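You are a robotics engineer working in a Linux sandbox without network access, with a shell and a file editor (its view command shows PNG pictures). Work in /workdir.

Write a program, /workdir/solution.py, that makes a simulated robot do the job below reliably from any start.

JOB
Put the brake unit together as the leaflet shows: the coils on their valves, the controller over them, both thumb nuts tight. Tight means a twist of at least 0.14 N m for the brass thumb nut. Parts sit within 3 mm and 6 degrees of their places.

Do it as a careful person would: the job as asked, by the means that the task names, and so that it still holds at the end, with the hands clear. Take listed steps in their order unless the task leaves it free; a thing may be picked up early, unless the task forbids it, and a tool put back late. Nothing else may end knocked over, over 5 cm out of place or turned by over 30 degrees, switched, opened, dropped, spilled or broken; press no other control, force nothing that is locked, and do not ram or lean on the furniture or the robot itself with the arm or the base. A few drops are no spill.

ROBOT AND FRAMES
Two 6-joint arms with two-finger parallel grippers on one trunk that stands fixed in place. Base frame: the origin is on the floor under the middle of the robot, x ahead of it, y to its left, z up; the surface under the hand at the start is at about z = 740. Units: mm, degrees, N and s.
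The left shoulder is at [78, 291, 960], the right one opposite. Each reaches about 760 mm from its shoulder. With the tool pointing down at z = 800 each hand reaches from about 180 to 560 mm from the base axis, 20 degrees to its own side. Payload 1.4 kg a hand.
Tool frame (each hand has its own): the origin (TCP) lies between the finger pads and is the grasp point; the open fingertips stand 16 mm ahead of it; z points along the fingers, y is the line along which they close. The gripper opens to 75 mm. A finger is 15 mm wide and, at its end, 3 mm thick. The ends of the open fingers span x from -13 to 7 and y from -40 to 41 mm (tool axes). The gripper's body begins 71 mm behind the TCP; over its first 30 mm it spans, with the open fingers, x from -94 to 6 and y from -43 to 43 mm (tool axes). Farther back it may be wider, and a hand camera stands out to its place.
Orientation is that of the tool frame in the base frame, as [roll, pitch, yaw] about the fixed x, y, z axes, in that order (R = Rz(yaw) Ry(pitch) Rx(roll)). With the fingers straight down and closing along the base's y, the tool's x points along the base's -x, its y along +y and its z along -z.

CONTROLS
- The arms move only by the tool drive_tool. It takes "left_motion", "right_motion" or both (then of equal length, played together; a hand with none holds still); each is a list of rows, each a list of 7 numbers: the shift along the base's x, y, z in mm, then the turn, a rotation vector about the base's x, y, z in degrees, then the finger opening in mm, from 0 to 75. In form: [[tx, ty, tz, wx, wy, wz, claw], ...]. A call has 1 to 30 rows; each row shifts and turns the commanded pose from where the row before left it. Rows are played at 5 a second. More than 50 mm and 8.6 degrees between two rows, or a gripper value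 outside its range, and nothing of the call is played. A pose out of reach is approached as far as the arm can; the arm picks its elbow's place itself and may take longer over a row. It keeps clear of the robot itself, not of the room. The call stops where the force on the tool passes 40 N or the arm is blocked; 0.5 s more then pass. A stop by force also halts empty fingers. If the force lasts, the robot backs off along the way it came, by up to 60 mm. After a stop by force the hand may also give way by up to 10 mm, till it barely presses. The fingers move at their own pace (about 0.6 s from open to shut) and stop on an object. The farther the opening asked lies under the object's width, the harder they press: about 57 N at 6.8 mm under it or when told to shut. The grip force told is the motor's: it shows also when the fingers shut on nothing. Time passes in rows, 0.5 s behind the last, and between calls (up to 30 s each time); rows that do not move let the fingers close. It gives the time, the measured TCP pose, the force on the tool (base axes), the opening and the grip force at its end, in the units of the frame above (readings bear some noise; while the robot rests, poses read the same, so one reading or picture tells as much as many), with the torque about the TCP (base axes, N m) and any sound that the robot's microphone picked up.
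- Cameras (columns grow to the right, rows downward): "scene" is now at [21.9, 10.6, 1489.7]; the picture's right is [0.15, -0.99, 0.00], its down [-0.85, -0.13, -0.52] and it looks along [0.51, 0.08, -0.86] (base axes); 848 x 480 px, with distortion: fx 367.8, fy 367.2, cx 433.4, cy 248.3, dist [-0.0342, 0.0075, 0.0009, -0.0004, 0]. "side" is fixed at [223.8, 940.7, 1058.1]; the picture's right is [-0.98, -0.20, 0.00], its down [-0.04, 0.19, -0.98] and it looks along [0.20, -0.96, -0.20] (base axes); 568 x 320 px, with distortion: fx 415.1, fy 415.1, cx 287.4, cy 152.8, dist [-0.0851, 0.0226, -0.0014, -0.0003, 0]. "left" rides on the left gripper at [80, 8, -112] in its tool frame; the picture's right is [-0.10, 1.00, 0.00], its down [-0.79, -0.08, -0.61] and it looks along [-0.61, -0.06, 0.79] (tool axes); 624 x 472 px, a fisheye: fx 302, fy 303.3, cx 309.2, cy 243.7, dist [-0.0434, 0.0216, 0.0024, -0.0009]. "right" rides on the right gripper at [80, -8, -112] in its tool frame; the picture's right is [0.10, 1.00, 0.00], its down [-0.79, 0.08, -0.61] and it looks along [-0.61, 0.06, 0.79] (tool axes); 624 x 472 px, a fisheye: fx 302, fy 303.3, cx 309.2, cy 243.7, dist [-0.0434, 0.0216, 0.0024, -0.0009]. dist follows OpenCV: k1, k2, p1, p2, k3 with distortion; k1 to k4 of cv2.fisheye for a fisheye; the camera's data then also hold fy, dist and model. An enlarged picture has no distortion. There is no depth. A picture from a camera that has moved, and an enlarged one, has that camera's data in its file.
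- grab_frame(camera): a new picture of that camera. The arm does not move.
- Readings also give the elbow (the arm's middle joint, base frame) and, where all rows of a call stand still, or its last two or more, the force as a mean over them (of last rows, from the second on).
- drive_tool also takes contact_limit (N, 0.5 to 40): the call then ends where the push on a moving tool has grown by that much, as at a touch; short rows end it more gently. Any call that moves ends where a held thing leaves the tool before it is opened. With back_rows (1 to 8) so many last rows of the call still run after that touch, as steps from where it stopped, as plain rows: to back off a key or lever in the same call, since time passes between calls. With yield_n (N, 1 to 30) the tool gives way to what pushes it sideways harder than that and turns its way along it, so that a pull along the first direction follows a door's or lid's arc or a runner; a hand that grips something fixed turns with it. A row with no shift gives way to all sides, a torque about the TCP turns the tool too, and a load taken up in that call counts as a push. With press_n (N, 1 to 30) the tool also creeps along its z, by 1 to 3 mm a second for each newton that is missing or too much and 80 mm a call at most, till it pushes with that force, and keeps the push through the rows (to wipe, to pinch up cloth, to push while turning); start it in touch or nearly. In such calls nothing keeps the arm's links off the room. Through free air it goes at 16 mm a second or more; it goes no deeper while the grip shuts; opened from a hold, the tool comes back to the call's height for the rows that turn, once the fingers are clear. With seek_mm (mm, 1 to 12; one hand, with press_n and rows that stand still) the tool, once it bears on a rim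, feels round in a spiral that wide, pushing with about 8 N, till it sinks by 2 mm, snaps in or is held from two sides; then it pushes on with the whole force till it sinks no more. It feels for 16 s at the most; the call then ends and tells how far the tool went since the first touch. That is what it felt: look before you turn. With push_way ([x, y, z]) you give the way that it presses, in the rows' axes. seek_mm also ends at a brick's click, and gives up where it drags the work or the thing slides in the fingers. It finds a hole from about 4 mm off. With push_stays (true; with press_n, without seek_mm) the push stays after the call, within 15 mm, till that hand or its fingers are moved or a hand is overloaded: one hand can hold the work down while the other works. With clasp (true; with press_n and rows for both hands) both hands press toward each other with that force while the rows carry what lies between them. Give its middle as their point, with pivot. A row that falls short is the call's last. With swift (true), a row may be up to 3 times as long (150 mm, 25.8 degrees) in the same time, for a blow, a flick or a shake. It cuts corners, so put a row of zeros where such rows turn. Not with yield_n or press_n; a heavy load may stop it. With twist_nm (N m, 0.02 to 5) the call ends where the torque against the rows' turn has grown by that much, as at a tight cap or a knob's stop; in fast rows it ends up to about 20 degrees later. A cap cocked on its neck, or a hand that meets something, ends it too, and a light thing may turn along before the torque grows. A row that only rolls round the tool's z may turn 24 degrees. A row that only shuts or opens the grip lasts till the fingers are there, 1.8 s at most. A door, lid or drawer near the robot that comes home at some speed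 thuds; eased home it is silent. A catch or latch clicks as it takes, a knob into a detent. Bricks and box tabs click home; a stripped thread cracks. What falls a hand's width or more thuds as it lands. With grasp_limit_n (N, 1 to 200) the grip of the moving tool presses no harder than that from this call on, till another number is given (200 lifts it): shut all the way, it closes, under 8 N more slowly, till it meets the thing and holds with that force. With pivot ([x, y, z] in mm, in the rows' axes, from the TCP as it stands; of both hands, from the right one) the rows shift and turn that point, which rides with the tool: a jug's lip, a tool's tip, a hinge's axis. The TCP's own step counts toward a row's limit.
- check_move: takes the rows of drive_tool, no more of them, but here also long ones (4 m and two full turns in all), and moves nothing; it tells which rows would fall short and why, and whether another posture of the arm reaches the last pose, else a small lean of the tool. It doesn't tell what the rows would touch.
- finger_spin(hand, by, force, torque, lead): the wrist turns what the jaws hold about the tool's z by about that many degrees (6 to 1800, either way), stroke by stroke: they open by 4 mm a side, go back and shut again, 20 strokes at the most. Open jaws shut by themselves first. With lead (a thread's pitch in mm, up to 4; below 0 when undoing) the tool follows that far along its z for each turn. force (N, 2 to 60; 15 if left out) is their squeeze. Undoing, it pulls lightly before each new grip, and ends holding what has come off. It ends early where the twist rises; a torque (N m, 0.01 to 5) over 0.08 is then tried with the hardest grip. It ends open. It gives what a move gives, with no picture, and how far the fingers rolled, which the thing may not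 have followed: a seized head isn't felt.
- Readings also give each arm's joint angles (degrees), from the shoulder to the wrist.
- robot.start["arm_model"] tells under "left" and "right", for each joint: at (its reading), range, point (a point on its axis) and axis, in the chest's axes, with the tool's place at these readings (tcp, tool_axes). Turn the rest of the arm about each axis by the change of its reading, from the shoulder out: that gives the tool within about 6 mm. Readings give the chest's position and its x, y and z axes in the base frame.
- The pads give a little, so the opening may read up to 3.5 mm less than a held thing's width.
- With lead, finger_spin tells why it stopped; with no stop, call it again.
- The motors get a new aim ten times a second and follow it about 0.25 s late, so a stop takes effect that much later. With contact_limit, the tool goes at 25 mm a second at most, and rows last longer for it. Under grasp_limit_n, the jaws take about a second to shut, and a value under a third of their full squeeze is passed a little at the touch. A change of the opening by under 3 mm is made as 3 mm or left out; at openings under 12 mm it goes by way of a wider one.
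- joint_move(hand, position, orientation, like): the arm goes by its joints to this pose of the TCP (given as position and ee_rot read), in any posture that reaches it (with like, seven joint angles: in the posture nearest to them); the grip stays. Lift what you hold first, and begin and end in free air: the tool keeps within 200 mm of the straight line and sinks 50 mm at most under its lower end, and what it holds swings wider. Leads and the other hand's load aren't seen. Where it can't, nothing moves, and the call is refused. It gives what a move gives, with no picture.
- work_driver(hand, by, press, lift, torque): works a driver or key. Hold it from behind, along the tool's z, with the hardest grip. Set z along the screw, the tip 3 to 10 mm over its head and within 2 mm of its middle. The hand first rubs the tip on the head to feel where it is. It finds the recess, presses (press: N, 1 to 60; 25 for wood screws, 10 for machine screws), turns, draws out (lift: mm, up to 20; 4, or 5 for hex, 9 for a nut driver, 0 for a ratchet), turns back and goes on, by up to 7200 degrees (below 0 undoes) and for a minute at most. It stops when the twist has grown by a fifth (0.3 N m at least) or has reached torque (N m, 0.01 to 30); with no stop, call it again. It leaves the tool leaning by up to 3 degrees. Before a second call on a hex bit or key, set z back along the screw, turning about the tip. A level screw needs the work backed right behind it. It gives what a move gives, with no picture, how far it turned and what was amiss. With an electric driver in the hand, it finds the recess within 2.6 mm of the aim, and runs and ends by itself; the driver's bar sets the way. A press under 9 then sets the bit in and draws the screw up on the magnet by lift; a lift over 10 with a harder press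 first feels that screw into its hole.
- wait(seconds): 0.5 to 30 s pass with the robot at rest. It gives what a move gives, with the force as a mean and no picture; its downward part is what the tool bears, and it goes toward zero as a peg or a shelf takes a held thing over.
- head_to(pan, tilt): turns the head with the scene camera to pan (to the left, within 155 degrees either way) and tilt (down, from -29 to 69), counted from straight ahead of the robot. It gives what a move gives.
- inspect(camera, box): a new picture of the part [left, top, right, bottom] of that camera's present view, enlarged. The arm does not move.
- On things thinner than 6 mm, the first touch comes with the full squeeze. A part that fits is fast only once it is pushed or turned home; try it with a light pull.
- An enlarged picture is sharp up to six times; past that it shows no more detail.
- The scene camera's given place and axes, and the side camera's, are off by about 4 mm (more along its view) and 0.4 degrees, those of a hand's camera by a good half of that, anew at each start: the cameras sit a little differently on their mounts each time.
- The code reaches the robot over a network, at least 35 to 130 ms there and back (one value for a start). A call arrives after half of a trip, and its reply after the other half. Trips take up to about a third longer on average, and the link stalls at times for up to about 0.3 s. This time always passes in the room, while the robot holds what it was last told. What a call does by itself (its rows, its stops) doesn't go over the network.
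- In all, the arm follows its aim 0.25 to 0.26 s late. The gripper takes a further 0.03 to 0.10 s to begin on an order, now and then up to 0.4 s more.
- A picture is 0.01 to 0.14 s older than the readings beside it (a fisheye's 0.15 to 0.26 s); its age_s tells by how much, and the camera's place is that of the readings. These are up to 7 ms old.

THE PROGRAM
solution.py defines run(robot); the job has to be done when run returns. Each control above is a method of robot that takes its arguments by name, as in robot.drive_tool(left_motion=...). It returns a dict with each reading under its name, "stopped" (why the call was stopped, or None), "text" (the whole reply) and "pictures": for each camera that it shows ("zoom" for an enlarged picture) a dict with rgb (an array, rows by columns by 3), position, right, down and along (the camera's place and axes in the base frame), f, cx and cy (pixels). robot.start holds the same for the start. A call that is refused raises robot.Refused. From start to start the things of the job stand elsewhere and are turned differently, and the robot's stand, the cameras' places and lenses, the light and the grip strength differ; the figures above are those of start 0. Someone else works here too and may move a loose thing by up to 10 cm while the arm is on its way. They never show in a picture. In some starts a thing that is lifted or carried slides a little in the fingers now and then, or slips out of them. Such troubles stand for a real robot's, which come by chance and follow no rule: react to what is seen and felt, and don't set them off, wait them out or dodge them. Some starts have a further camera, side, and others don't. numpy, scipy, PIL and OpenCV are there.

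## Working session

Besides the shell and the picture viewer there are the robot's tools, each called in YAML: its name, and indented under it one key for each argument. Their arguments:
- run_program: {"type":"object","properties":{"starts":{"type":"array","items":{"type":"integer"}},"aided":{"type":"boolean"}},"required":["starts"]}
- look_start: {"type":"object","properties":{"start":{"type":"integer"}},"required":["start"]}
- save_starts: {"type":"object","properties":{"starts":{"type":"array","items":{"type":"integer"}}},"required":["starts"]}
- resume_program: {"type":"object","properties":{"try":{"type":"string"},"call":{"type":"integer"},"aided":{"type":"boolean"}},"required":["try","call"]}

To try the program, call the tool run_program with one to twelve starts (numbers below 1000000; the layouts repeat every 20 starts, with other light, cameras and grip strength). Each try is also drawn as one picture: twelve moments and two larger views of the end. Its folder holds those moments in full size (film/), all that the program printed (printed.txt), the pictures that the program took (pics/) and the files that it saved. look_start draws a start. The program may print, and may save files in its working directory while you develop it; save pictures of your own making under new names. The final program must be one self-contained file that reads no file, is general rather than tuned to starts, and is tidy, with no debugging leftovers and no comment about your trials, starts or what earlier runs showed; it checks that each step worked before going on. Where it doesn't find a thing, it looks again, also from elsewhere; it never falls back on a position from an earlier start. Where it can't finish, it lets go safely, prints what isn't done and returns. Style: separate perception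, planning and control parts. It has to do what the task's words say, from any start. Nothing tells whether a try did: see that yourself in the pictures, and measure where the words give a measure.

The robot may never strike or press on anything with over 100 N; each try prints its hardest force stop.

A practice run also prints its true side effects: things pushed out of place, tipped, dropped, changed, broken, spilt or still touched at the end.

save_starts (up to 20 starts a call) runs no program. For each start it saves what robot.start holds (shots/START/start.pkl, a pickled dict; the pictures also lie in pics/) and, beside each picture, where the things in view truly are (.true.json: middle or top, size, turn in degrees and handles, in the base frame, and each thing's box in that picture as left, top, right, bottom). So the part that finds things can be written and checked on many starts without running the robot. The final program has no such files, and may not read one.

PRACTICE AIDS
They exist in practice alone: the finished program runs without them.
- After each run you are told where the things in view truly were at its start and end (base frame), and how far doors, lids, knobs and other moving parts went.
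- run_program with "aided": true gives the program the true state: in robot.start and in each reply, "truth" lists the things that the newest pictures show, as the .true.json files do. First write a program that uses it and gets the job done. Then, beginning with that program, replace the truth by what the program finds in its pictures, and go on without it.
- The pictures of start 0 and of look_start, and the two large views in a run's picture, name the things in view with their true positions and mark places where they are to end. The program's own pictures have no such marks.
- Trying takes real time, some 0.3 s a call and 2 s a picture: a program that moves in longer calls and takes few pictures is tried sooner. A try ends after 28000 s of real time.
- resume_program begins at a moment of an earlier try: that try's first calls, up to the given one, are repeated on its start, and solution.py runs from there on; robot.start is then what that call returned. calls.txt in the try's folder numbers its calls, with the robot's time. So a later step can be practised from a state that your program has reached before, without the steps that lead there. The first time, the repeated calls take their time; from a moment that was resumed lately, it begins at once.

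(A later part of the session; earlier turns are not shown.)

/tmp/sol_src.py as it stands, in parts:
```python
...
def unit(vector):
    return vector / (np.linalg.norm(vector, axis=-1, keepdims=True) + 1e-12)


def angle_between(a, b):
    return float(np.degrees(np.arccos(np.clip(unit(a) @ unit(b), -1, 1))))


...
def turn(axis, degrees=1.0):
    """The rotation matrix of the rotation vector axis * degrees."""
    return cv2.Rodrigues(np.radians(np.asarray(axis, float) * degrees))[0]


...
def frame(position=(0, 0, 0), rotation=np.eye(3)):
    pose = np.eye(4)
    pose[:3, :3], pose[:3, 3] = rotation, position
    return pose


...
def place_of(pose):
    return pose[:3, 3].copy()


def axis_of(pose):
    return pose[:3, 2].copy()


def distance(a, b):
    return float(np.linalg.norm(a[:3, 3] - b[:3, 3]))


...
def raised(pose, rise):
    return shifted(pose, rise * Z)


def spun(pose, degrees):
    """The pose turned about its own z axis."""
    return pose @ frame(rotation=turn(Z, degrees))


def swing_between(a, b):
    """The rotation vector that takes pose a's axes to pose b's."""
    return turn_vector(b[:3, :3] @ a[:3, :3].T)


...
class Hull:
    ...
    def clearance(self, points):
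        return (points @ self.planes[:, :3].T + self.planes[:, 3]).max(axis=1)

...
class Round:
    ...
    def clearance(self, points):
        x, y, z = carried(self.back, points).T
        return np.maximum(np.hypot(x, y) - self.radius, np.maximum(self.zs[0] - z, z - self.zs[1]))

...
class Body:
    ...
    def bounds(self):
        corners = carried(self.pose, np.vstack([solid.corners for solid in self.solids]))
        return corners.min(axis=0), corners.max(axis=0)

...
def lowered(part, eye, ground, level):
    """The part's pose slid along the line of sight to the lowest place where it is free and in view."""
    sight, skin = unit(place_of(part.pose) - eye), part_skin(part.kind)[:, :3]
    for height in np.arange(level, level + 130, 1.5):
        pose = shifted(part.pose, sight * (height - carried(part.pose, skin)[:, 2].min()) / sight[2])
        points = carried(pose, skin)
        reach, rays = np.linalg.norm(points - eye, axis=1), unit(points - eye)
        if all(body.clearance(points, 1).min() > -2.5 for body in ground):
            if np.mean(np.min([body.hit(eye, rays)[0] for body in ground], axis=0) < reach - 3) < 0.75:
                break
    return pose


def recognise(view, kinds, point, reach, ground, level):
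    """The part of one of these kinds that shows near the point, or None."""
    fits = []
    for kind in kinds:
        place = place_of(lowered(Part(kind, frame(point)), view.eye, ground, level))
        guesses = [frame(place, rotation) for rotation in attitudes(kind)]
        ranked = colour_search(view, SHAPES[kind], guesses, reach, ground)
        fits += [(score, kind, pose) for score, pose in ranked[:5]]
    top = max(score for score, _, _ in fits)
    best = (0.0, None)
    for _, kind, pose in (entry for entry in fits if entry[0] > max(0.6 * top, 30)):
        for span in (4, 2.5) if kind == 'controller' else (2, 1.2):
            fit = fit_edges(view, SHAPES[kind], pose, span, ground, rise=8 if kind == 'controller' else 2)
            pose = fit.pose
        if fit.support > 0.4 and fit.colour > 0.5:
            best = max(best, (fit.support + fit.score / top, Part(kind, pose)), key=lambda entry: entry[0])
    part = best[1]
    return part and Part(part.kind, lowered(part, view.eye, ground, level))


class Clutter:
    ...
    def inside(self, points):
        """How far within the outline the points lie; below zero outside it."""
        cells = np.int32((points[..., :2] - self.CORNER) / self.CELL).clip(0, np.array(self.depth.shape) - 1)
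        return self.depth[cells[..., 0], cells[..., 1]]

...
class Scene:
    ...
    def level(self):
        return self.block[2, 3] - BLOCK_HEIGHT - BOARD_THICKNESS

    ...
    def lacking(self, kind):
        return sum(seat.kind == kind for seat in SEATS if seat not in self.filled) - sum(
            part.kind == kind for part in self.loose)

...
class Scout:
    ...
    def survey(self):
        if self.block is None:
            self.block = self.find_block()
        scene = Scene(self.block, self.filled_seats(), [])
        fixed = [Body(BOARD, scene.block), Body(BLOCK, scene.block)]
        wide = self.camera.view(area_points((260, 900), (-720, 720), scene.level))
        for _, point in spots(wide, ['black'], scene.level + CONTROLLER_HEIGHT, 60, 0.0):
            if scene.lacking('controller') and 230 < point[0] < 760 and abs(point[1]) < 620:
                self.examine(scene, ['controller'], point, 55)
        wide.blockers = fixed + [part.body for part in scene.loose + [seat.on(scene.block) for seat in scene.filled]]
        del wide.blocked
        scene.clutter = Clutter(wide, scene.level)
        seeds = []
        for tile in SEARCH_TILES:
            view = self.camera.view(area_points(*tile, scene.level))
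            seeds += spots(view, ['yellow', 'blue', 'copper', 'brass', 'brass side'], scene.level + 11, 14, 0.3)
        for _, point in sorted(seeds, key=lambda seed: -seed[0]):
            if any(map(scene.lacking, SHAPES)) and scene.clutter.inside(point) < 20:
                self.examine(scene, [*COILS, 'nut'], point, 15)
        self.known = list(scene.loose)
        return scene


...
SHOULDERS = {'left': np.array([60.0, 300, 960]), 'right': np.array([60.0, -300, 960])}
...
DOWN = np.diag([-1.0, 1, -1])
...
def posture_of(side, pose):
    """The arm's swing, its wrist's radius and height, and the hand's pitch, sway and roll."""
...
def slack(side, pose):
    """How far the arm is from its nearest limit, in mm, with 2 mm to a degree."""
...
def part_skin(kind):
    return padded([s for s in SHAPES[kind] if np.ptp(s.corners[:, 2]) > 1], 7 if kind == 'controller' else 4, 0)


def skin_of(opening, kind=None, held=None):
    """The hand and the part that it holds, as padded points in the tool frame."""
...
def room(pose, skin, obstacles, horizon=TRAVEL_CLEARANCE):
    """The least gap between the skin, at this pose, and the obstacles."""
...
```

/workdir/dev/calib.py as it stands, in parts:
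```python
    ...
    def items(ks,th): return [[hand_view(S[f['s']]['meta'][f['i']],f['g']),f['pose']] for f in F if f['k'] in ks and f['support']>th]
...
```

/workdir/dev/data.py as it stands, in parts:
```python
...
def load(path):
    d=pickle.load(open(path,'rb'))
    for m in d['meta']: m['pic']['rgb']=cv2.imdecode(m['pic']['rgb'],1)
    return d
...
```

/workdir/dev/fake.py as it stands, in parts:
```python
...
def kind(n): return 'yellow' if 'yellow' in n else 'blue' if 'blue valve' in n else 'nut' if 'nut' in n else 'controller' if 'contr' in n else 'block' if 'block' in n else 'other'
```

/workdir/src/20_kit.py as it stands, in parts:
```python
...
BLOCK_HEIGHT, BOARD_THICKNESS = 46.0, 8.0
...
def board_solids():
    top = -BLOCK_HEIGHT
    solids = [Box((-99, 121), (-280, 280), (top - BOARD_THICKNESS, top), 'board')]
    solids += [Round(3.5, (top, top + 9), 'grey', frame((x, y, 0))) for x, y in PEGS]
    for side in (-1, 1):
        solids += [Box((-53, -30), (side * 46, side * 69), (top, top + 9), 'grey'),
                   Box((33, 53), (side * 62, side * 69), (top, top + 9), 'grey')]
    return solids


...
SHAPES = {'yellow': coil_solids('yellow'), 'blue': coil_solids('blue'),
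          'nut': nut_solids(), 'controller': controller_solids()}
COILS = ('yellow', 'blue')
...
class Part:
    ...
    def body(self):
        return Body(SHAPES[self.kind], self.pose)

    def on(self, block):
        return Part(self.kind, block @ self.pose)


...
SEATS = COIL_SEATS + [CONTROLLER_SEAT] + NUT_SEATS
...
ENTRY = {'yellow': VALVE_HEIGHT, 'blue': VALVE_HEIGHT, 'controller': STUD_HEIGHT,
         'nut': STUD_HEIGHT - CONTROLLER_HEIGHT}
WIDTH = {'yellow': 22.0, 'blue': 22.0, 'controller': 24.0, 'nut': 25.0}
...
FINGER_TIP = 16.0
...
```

View /workdir/view/a.png

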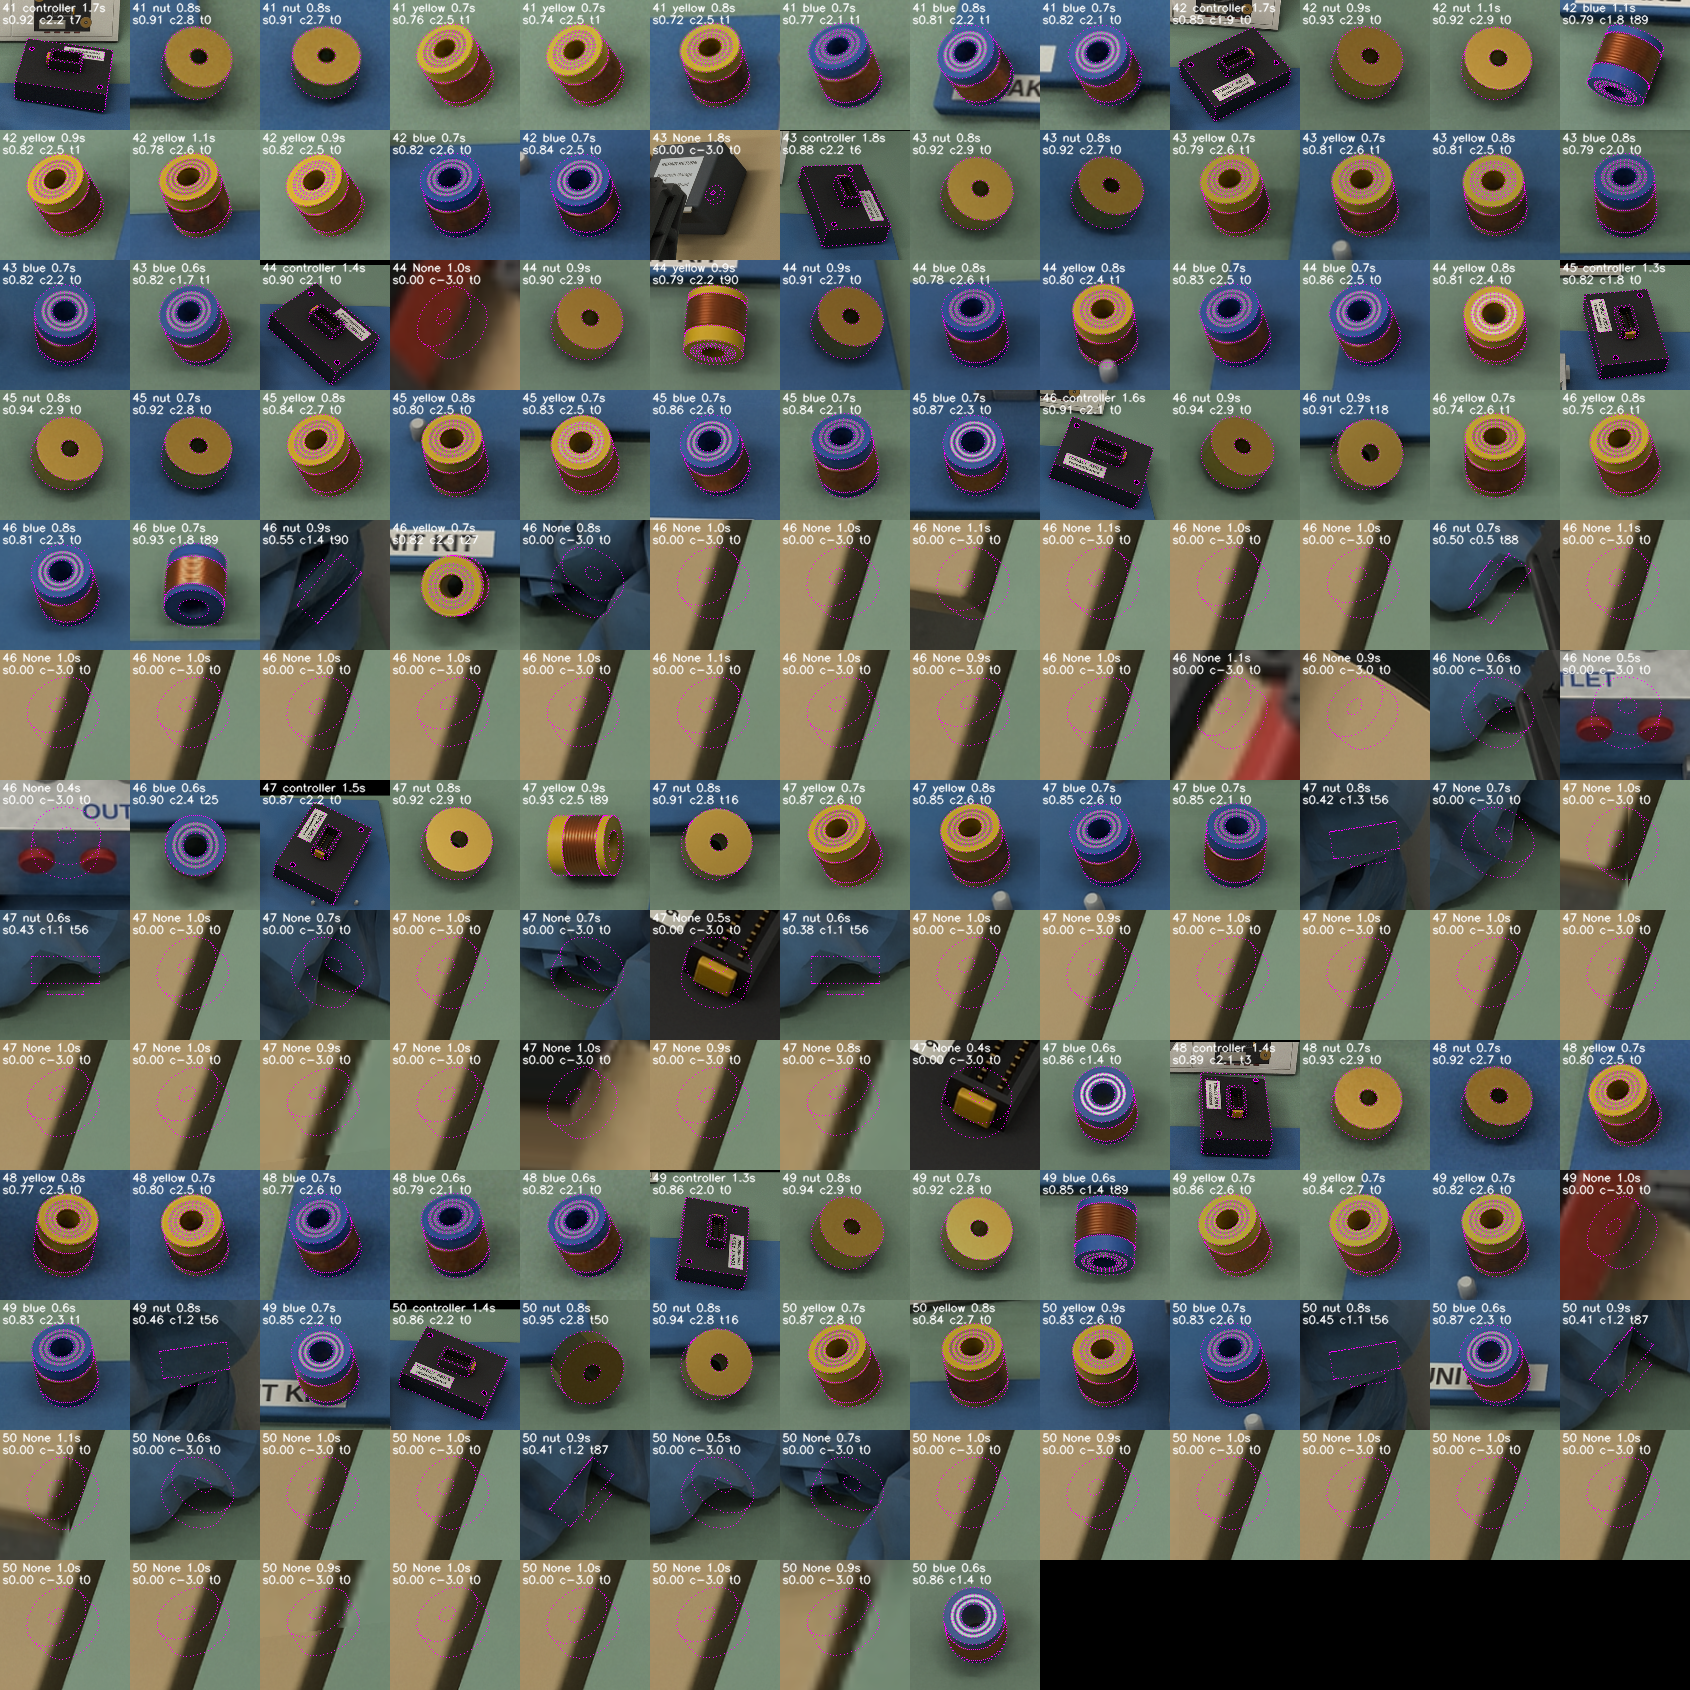

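View /workdir/view/b.png

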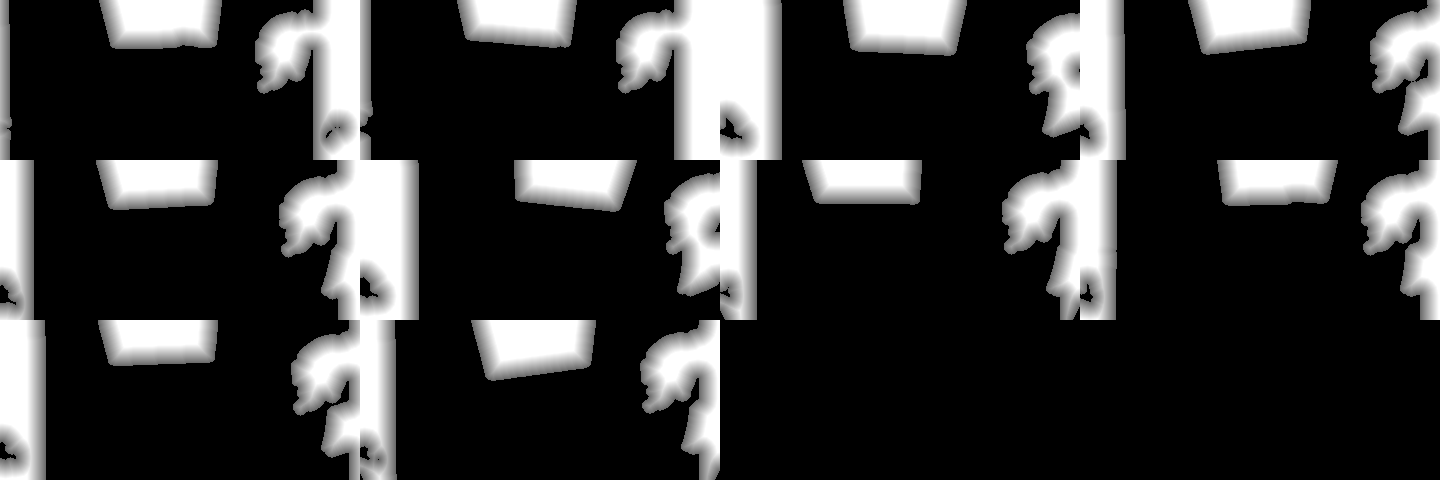

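```bash
cd /workdir && python3 - <<'E'
p='/workdir/src/45_survey.py';s=open(p).read()
s=s.replace("fit.support > 0.4 and fit.colour > 0.5:","fit.support > 0.58 and fit.colour > 0.8:")
s=s.replace("""            seeds += spots(view, ['yellow', 'blue', 'copper', 'brass', 'brass side'], scene.level + 11, 14, 0.3)
        for _, point in sorted(seeds, key=lambda seed: -seed[0]):
            if any(map(scene.lacking, SHAPES)) and scene.clutter.inside(point) < 20:
""","""            seeds += spots(view, ['yellow', 'blue', 'ring', 'copper', 'brass', 'brass side'], scene.level + 11, 14, 0.3)
        seeds.sort(key=lambda seed: (scene.clutter.inside(seed[1]) > -10, -seed[0]))
        for _, point in seeds[:45]:
            if any(scene.lacking(kind) > 0 for kind in (*COILS, 'nut')) and scene.clutter.inside(point) < 20:
""")
s=s.replace("level + 130, 1.5)","level + 130, 1.0)").replace("min() > -2.5","min() > -1.2")
open(p,'w').write(s)
p='/workdir/src/20_kit.py';s=open(p).read()
s=s.replace("(top - BOARD_THICKNESS, top), 'board')","(top - 20, top), 'board')")
open(p,'w').write(s)
E
cat > src/60_moves.py <<'E'
# =============================================================================
# Planning: grips, transfers and screwing strokes
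# =============================================================================

# The point of the pads that comes to lie on a part's axis, and its height in the part.
PAD = np.array([-1.0, 0, 11.5])
GRIP_HEIGHT = {'yellow': 2.0, 'blue': 2.0, 'nut': 3.0}
FINGER_PLAY = 9.0


def open_width(kind):
    return WIDTH[kind] + 2 * FINGER_PLAY


def release_width(kind):
    return WIDTH[kind] + 8 if kind in COILS else open_width(kind)


@dataclass(eq=False)
class Grip:
    """A way to hold a part: the hand, and the tool's pose in the part's frame."""
    side: str
    tilt: float
    tool: np.ndarray
    cost: float = 0.0


def grips(kind):
    """The fingers close across the part's axis and lean from it; the controller goes by its connector."""
    for side in SHOULDERS:
        for tilt in range(-24, 55, 6) if kind == 'controller' else range(-174, 180, 6):
            rotation = turn(Y, -tilt) @ DOWN
            if kind == 'controller':
                tip = (2.5 + 6 * abs(np.sin(np.radians(tilt)))) * Z
                tool = frame(tip - rotation @ [-1, 0, FINGER_TIP], rotation)
                for yaw in (90, -90):
                    yield Grip(side, tilt, frame(rotation=turn(Z, yaw)) @ tool)
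            else:
                yield Grip(side, tilt, frame(GRIP_HEIGHT[kind] * np.cos(np.radians(tilt)) * Z - rotation @ PAD, rotation))


def levelled(pose):
    """A round part's pose, spun so that its y axis is level."""
    axis = axis_of(pose)
    y = unit(np.cross(Z, axis)) if abs(axis[2]) < 0.9999 else Y
    return frame(place_of(pose), np.column_stack([np.cross(y, axis), y, axis]))


def look_alikes(kind, pose, step=15):
    """The poses that leave the part as it is."""
    return [pose] if kind == 'controller' else [spun(levelled(pose), angle) for angle in range(0, 360, step)]


def cheapest(options, further_cost):
    """Of (cost, option) pairs, the cheapest once the further cost, never below zero, is added."""
    best = (np.inf, None)
    for cost, option in sorted(options, key=lambda pair: pair[0]):
        if cost >= best[0]:
            break
        best = min(best, (cost + further_cost(option), option), key=lambda pair: pair[0])
    return best


def reach_cost(side, pose, rise=20):
    """How awkward the arm is at this pose and just over it."""
    if axis_of(pose)[2] > -0.5:
        return np.inf
    spare = min(slack(side, pose), slack(side, raised(pose, rise)))
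    if spare < 4:
        return np.inf
    *_, sway, roll = posture_of(side, pose)
    return (max(0.0, 40 - spare) / 18) ** 2 + (roll / 100) ** 2 + (sway / 45) ** 2


def room_cost(pose, skin, obstacles, rises=(0, 12, 30)):
    """How tight it is for the hand to come down to this pose."""
    least = np.inf
    for rise in rises:
        least = min(least, room(raised(pose, rise), skin, obstacles, 10) - min(rise / 6, 2))
        if least < -1:
            return np.inf
    return (max(0.0, 6 - least) / 3) ** 2


@dataclass
class Transfer:
    """A part is taken in the pose `start` and set down in the pose `goal`, on a seat or on the table."""
    cost: float = np.inf
    part: Part = None
    grip: Grip = None
    start: np.ndarray = None
    goal: np.ndarray = None
    seat: Part = None


@dataclass
class Stroke:
    """A nut is turned clockwise by `angle`, from the pose `start` on."""
    cost: float = np.inf
    grip: Grip = None
    start: np.ndarray = None
    angle: float = 0.0


class Planner:
    """Chooses the next move in a scene. Tool poses near those that went wrong before cost more."""

    def __init__(self, scene, mishaps):
        self.scene, self.mishaps = scene, mishaps

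    def pose_cost(self, side, tool, rise=20):
        cost = reach_cost(side, tool, rise)
        return cost + 3 * sum(side == other and distance(tool, pose) < 40 and np.linalg.norm(
            swing_between(tool, pose)) < 20 for other, pose in self.mishaps if cost < np.inf)

    def taking(self, part, grip):
        """The best of the part's look-alike poses to take it in, with its cost."""
        skin, obstacles = skin_of(open_width(part.kind)), self.scene.obstacles(part)
        options = [(self.pose_cost(grip.side, pose @ grip.tool), pose) for pose in look_alikes(part.kind, part.pose)]
        return cheapest(options, lambda pose: room_cost(pose @ grip.tool, skin, obstacles))

    def seating(self, part, grip, seat):
        """The best of the seat's look-alike poses to bring the part to, with its cost."""
        if not -24 <= grip.tilt <= 48:
            return np.inf, None
        if part.kind == 'nut':
            stroke = self.stroke(grip, seat, part)
            return stroke.cost, stroke.start
        lowest, highest = 0 if part.kind == 'controller' else 12, ENTRY[part.kind] + 10
        skin, obstacles = skin_of(release_width(part.kind)), self.scene.obstacles(part)
        options = [(self.pose_cost(grip.side, pose @ grip.tool, highest), pose)
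                   for pose in look_alikes(part.kind, seat.on(self.scene.block).pose)]
        cost, pose = cheapest(options, lambda pose: room_cost(raised(pose @ grip.tool, lowest), skin, obstacles))
        return cost + ((grip.tilt - 15) / 30) ** 2, pose

    def stroke(self, grip, seat, *without):
        """The best stroke on this seat's nut."""
        skin, obstacles = skin_of(open_width('nut')), self.scene.obstacles(seat, *without)
        poses = look_alikes('nut', seat.on(self.scene.block).pose, 10)[::-1]
        costs = np.array([self.pose_cost(grip.side, pose @ grip.tool) for pose in poses])
        for i in np.nonzero(costs < 8)[0]:
            costs[i] += room_cost(poses[i] @ grip.tool, skin, obstacles, (0,)) / 2
        strokes = [Stroke(np.roll(costs, -i)[:steps + 1].max() + 36 / steps + (grip.tilt / 40) ** 2, grip, pose, 10 * steps)
                   for i, pose in enumerate(poses) for steps in (4, 6, 8, 10, 12)]
        return min(strokes, key=lambda stroke: stroke.cost)

    def screwing(self, seat):
        strokes = [self.stroke(grip, seat) for grip in grips('nut') if -12 <= grip.tilt <= 42]
        return min(strokes, key=lambda stroke: stroke.cost)

    def straight(self, part, seat):
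        """The best transfer of the part to the seat."""
        best = Transfer()
        for grip in grips(part.kind):
            cost, start = self.taking(part, grip) if -24 <= grip.tilt <= 48 else (np.inf, None)
            if cost < best.cost:
                more, goal = self.seating(part, grip, seat)
                best = min(best, Transfer(cost + more, part, grip, start, goal, seat), key=lambda plan: plan.cost)
        return best

    def free_spots(self, part):
        """Bare places of the table that have room for the part and the fingers."""
        obstacles = [body for body in self.scene.obstacles(part) if body.bounds[1][2] > self.scene.level + 1]
        points = np.array([(x, y, self.scene.level + 3) for x in (280, 310, 340) for y in range(-240, 241, 40)])
        gaps = np.min([body.clearance(points, 100) for body in obstacles], axis=0)
        return points[gaps > min(70 if part.kind == 'controller' else 45, gaps.max() - 5)] - 3 * Z

    def rests(self, part, seat):
        """Ways to set the part down, and what each leaves to do: (cost, rotation) pairs."""
        if part.kind == 'controller':
            return [(0.0, turn(Z, yaw)) for yaw in range(0, 360, 20)]
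        upright = [((lean / 16) ** 2, lean) for lean in range(-24, 25, 6)]
        lying = [(10 + (lean / 8) ** 2, sign * (90 + lean)) for sign in (-1, 1) for lean in (-18, -9, 0, 9, 18)]
        return [(cost, turn(Z, yaw) @ turn(Y, tilt)) for cost, tilt in upright + lying for yaw in range(0, 360, 30)]

    def setting_down(self, part, grip, seat=None):
        """The best pose on the table from which the part will come to rest, with its cost."""
        skin, obstacles = skin_of(open_width(part.kind)), self.scene.obstacles(part)
        spots, options = self.free_spots(part), []
        spots = spots[np.argsort(np.abs(spots[:, 1] - 0.25 * SHOULDERS[grip.side][1]) + np.abs(spots[:, 0] - 320))[:6]]
        for cost, rotation in self.rests(part, seat):
            if -1 < (rotation @ axis_of(grip.tool))[2] < -0.7:
                foot = -(part_skin(part.kind)[:, :3] @ rotation[2]).min() * Z
                poses = [frame(spot + foot, rotation) for spot in spots]
                options += [(cost + self.pose_cost(grip.side, pose @ grip.tool), pose) for pose in poses]
        return cheapest(options, lambda pose: room_cost(pose @ grip.tool, skin, obstacles))

    def relay(self, part, seat):
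        """The best transfer of the part to a place on the table from which it is easier to fit."""
        best = Transfer()
        for cost, start, grip in sorted(((*self.taking(part, grip), grip) for grip in grips(part.kind)), key=lambda entry: entry[0]):
            if cost < best.cost:
                more, goal = self.setting_down(part, grip, seat)
                best = min(best, Transfer(cost + more, part, grip, start, goal), key=lambda plan: plan.cost)
        return best


E
cat > dev/t_plan.py <<'E'
from s import *
from fake import kind
from sol_src import Scene
scenes=pickle.load(open('dev/scenes.pkl','rb'))
def truth_scene(n):
    th={}
    for f in glob.glob(f'shots/{n}/pics/*.true.json'):
        for t in json.load(open(f))['things']: th[(t['name'],tuple(t['centre']))]=t
    return list(th.values())
def desc(p):
    if p.cost==np.inf: return 'NONE'
    sd=p.grip.side;a,b=p.start@p.grip.tool,p.goal@p.grip.tool
    return '%.1f %s tilt %d | slack %d/%d roll %d/%d lean %d'%(p.cost,sd[0],p.grip.tilt,slack(sd,a),slack(sd,b),posture_of(sd,a)[5],posture_of(sd,b)[5],angle_between(axis_of(p.goal),Z))
if __name__=='__main__':
  for S,sc in scenes.items():
    if len(sys.argv)>1 and str(S) not in sys.argv: continue
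    print('---',S,place_of(sc.block))
    for seat in SEATS:
        t0=time.time();P=Planner(sc,[]);part=[p for p in sc.loose if p.kind==seat.kind][0]
        a=P.straight(part,seat);s='%s %s t%d: %s'%(seat.kind[:3],place_of(part.pose).round(),angle_between(axis_of(part.pose),Z),desc(a))
        if a.cost>8: s+='  RELAY '+desc(P.relay(part,seat))
        sc.loose.remove(part);sc.filled.append(seat)
        if seat.kind=='nut': k=P.screwing(seat);s+='  screw %.1f %s tilt %d angle %d'%(k.cost,k.grip.side,k.grip.tilt,k.angle)
        if a.cost>4 or seat.kind not in COILS: print(s,'%.1fs'%(time.time()-t0))
E
python3 dev/t_survey.py | grep -v '^  '; python3 dev/t_plan.py
```

```text
41 11s 17 pics; block [1.89 1.77 4.48] 0.1 filled 0 lacking [0, 0, 0, 0]
42 11s 17 pics; block [ 6.79 -3.06 -6.45] -0.0 filled 0 lacking [0, 0, 0, 0]
43 13s 18 pics; block [ 0.29 -3.25 -3.5 ] -0.1 filled 0 lacking [0, 0, 0, 0]
44 12s 17 pics; block [2.92 8.78 3.89] 0.3 filled 0 lacking [0, 0, 0, 0]
45 11s 17 pics; block [-11.91   5.28  -0.2 ] 0.1 filled 0 lacking [0, 0, 0, 0]
46 13s 18 pics; block [3.07 4.92 1.  ] -0.4 filled 0 lacking [0, 0, 0, 0]
47 12s 17 pics; block [ 1.81 -5.18 10.52] -0.2 filled 0 lacking [0, 0, 0, 0]
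48 11s 17 pics; block [490.07   8.14 786.67] 0.1 filled 0 lacking [0, 0, 0, 0]
49 11s 17 pics; block [-0.32  5.79  3.96] -0.0 filled 0 lacking [0, 0, 0, 0]
50 21s 26 pics; block [ 0.62 -1.67  7.8 ] 0.3 filled 0 lacking [0, 0, 0, 0]
--- 41 [495.89 111.77 798.48]
con [622. -64. 784.] t7: NONE  RELAY NONE 0.0s
nut [480. -58. 759.] t0: 6.7 l tilt 24 | slack 46/62 roll 10/57 lean 0  screw 4.1 left tilt 18 angle 120 1.0s
nut [ 406. -163.  759.] t0: 6.4 r tilt 36 | slack 48/46 roll 23/48 lean 0  screw 4.0 left tilt 12 angle 120 0.9s
--- 42 [500.79 106.94 787.55]
blu [378. 351. 745.] t89: NONE  RELAY 4.3 l tilt -54 | slack 21/46 roll -18/28 lean 24 0.9s
con [598. -54. 773.] t0: NONE  RELAY NONE 0.0s
nut [ 446. -260.  741.] t0: 17.8 r tilt 48 | slack 34/23 roll -19/12 lean 0  RELAY 0.2 r tilt 0 | slack 89/81 roll -5/-6 lean 6  screw 4.2 left tilt 18 angle 120 1.1s
nut [ 335. -142.  741.] t0: 4.8 l tilt 18 | slack 50/54 roll -1/60 lean 0  screw 3.9 left tilt 12 angle 120 1.2s
--- 43 [494.29 -93.25 790.5 ]
yel [539. 208. 748.] t1: 4.7 l tilt 36 | slack 122/51 roll -41/22 lean 0 0.3s
con [ 624. -302.  775.] t6: NONE  RELAY 0.0 r tilt 36 | slack 55/52 roll 6/0 lean 0 0.1s
nut [ 304. -262.  744.] t0: 8.6 r tilt 24 | slack 35/25 roll 88/51 lean 0  RELAY 0.2 r tilt 0 | slack 58/95 roll -7/-4 lean 6  screw 5.8 right tilt 30 angle 100 1.2s
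nut [ 482. -337.  751.] t0: 4.4 r tilt 6 | slack 94/57 roll 4/76 lean 0  screw 3.9 right tilt 6 angle 120 1.0s
--- 44 [496.92 -31.22 797.89]
yel [374. 149. 755.] t90: NONE  RELAY 3.0 r tilt -42 | slack 75/44 roll -53/28 lean 12 1.4s
con [ 556. -197.  783.] t0: NONE  RELAY 0.1 r tilt 18 | slack 56/97 roll 28/0 lean 0 0.0s
nut [ 349. -229.  751.] t0: 8.4 l tilt 36 | slack 43/43 roll -8/51 lean 0  RELAY 0.2 r tilt 0 | slack 85/93 roll 5/-4 lean 6  screw 6.1 left tilt 36 angle 100 1.3s
nut [ 425. -290.  758.] t0: 4.6 r tilt 6 | slack 110/43 roll -1/79 lean 0  screw 4.0 right tilt 12 angle 120 1.0s
--- 45 [482.09  15.28 793.8 ]
con [ 586. -131.  779.] t0: 1.2 r tilt 30 | slack 65/45 roll -9/54 lean 0 0.0s
nut [ 299. -222.  747.] t0: 6.8 l tilt 30 | slack 49/54 roll 5/58 lean 0  screw 4.9 left tilt 24 angle 120 0.7s
nut [ 468. -166.  754.] t0: 5.0 r tilt 12 | slack 111/43 roll -3/75 lean 0  screw 4.1 right tilt 12 angle 120 1.2s
--- 46 [497.07 -85.08 795.  ]
blu [642.  92. 752.] t89: NONE  RELAY 12.1 l tilt 126 | slack 29/38 roll 17/-14 lean 90 0.4s
con [ 577. -297.  780.] t0: 1.6 r tilt 24 | slack 37/57 roll 67/65 lean 0 0.1s
nut [ 447. -411.  748.] t0: 7.5 r tilt 30 | slack 71/34 roll 1/50 lean 0  screw 5.9 right tilt 30 angle 100 0.6s
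nut [ 388. -222.  750.] t18: 4.8 r tilt 6 | slack 51/53 roll -12/75 lean 0  screw 3.9 right tilt 6 angle 120 1.1s
--- 47 [495.81   4.82 804.52]
yel [447. 311. 762.] t89: NONE  RELAY 2.3 l tilt 60 | slack 79/41 roll 68/-9 lean 18 1.4s
blu [664. -59. 762.] t0: NONE  RELAY NONE 0.3s
con [ 508. -175.  790.] t0: 2.1 r tilt 36 | slack 118/49 roll -47/56 lean 0 0.0s
nut [ 269. -184.  758.] t0: 7.4 l tilt 30 | slack 95/47 roll -8/47 lean 0  screw 5.6 left tilt 30 angle 100 0.7s
nut [ 386. -157.  759.] t16: 4.9 r tilt 18 | slack 45/50 roll -25/58 lean 0  screw 4.1 right tilt 18 angle 120 1.2s
--- 48 [490.07   8.14 786.67]
con [ 621. -167.  772.] t6: 1.4 r tilt 36 | slack 38/57 roll -15/55 lean 0 0.0s
nut [ 355. -157.  740.] t0: 6.4 l tilt 24 | slack 56/41 roll -2/47 lean 0  screw 5.2 left tilt 24 angle 100 0.9s
nut [ 460. -191.  747.] t0: 5.0 r tilt 12 | slack 119/42 roll 0/76 lean 0  screw 4.1 right tilt 12 angle 120 1.2s
--- 49 [493.68 -34.21 797.96]
blu [371.  54. 755.] t89: NONE  RELAY 2.5 l tilt -42 | slack 52/44 roll 38/-28 lean 12 1.4s
con [ 594. -208.  783.] t0: NONE  RELAY 0.1 r tilt 24 | slack 49/82 roll -19/0 lean 0 0.0s
nut [ 402. -354.  751.] t0: 9.6 r tilt 36 | slack 35/48 roll 24/34 lean 0  RELAY 0.2 r tilt 0 | slack 100/93 roll -5/-4 lean 6  screw 6.2 left tilt 36 angle 100 1.2s
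nut [ 318. -188.  751.] t0: 4.1 r tilt 6 | slack 63/45 roll -7/79 lean 0  screw 4.0 right tilt 6 angle 120 1.1s
--- 50 [494.62   8.33 801.8 ]
con [ 547. -151.  787.] t0: 2.0 r tilt 36 | slack 97/49 roll 46/56 lean 0 0.0s
nut [ 390. -265.  759.] t50: NONE  RELAY 0.7 r tilt -24 | slack 43/58 roll -2/-4 lean 6  screw 5.6 left tilt 30 angle 100 1.3s
nut [ 387. -171.  756.] t16: 4.9 r tilt 12 | slack 51/36 roll -21/66 lean 0  screw 4.1 right tilt 18 angle 120 1.3s
```

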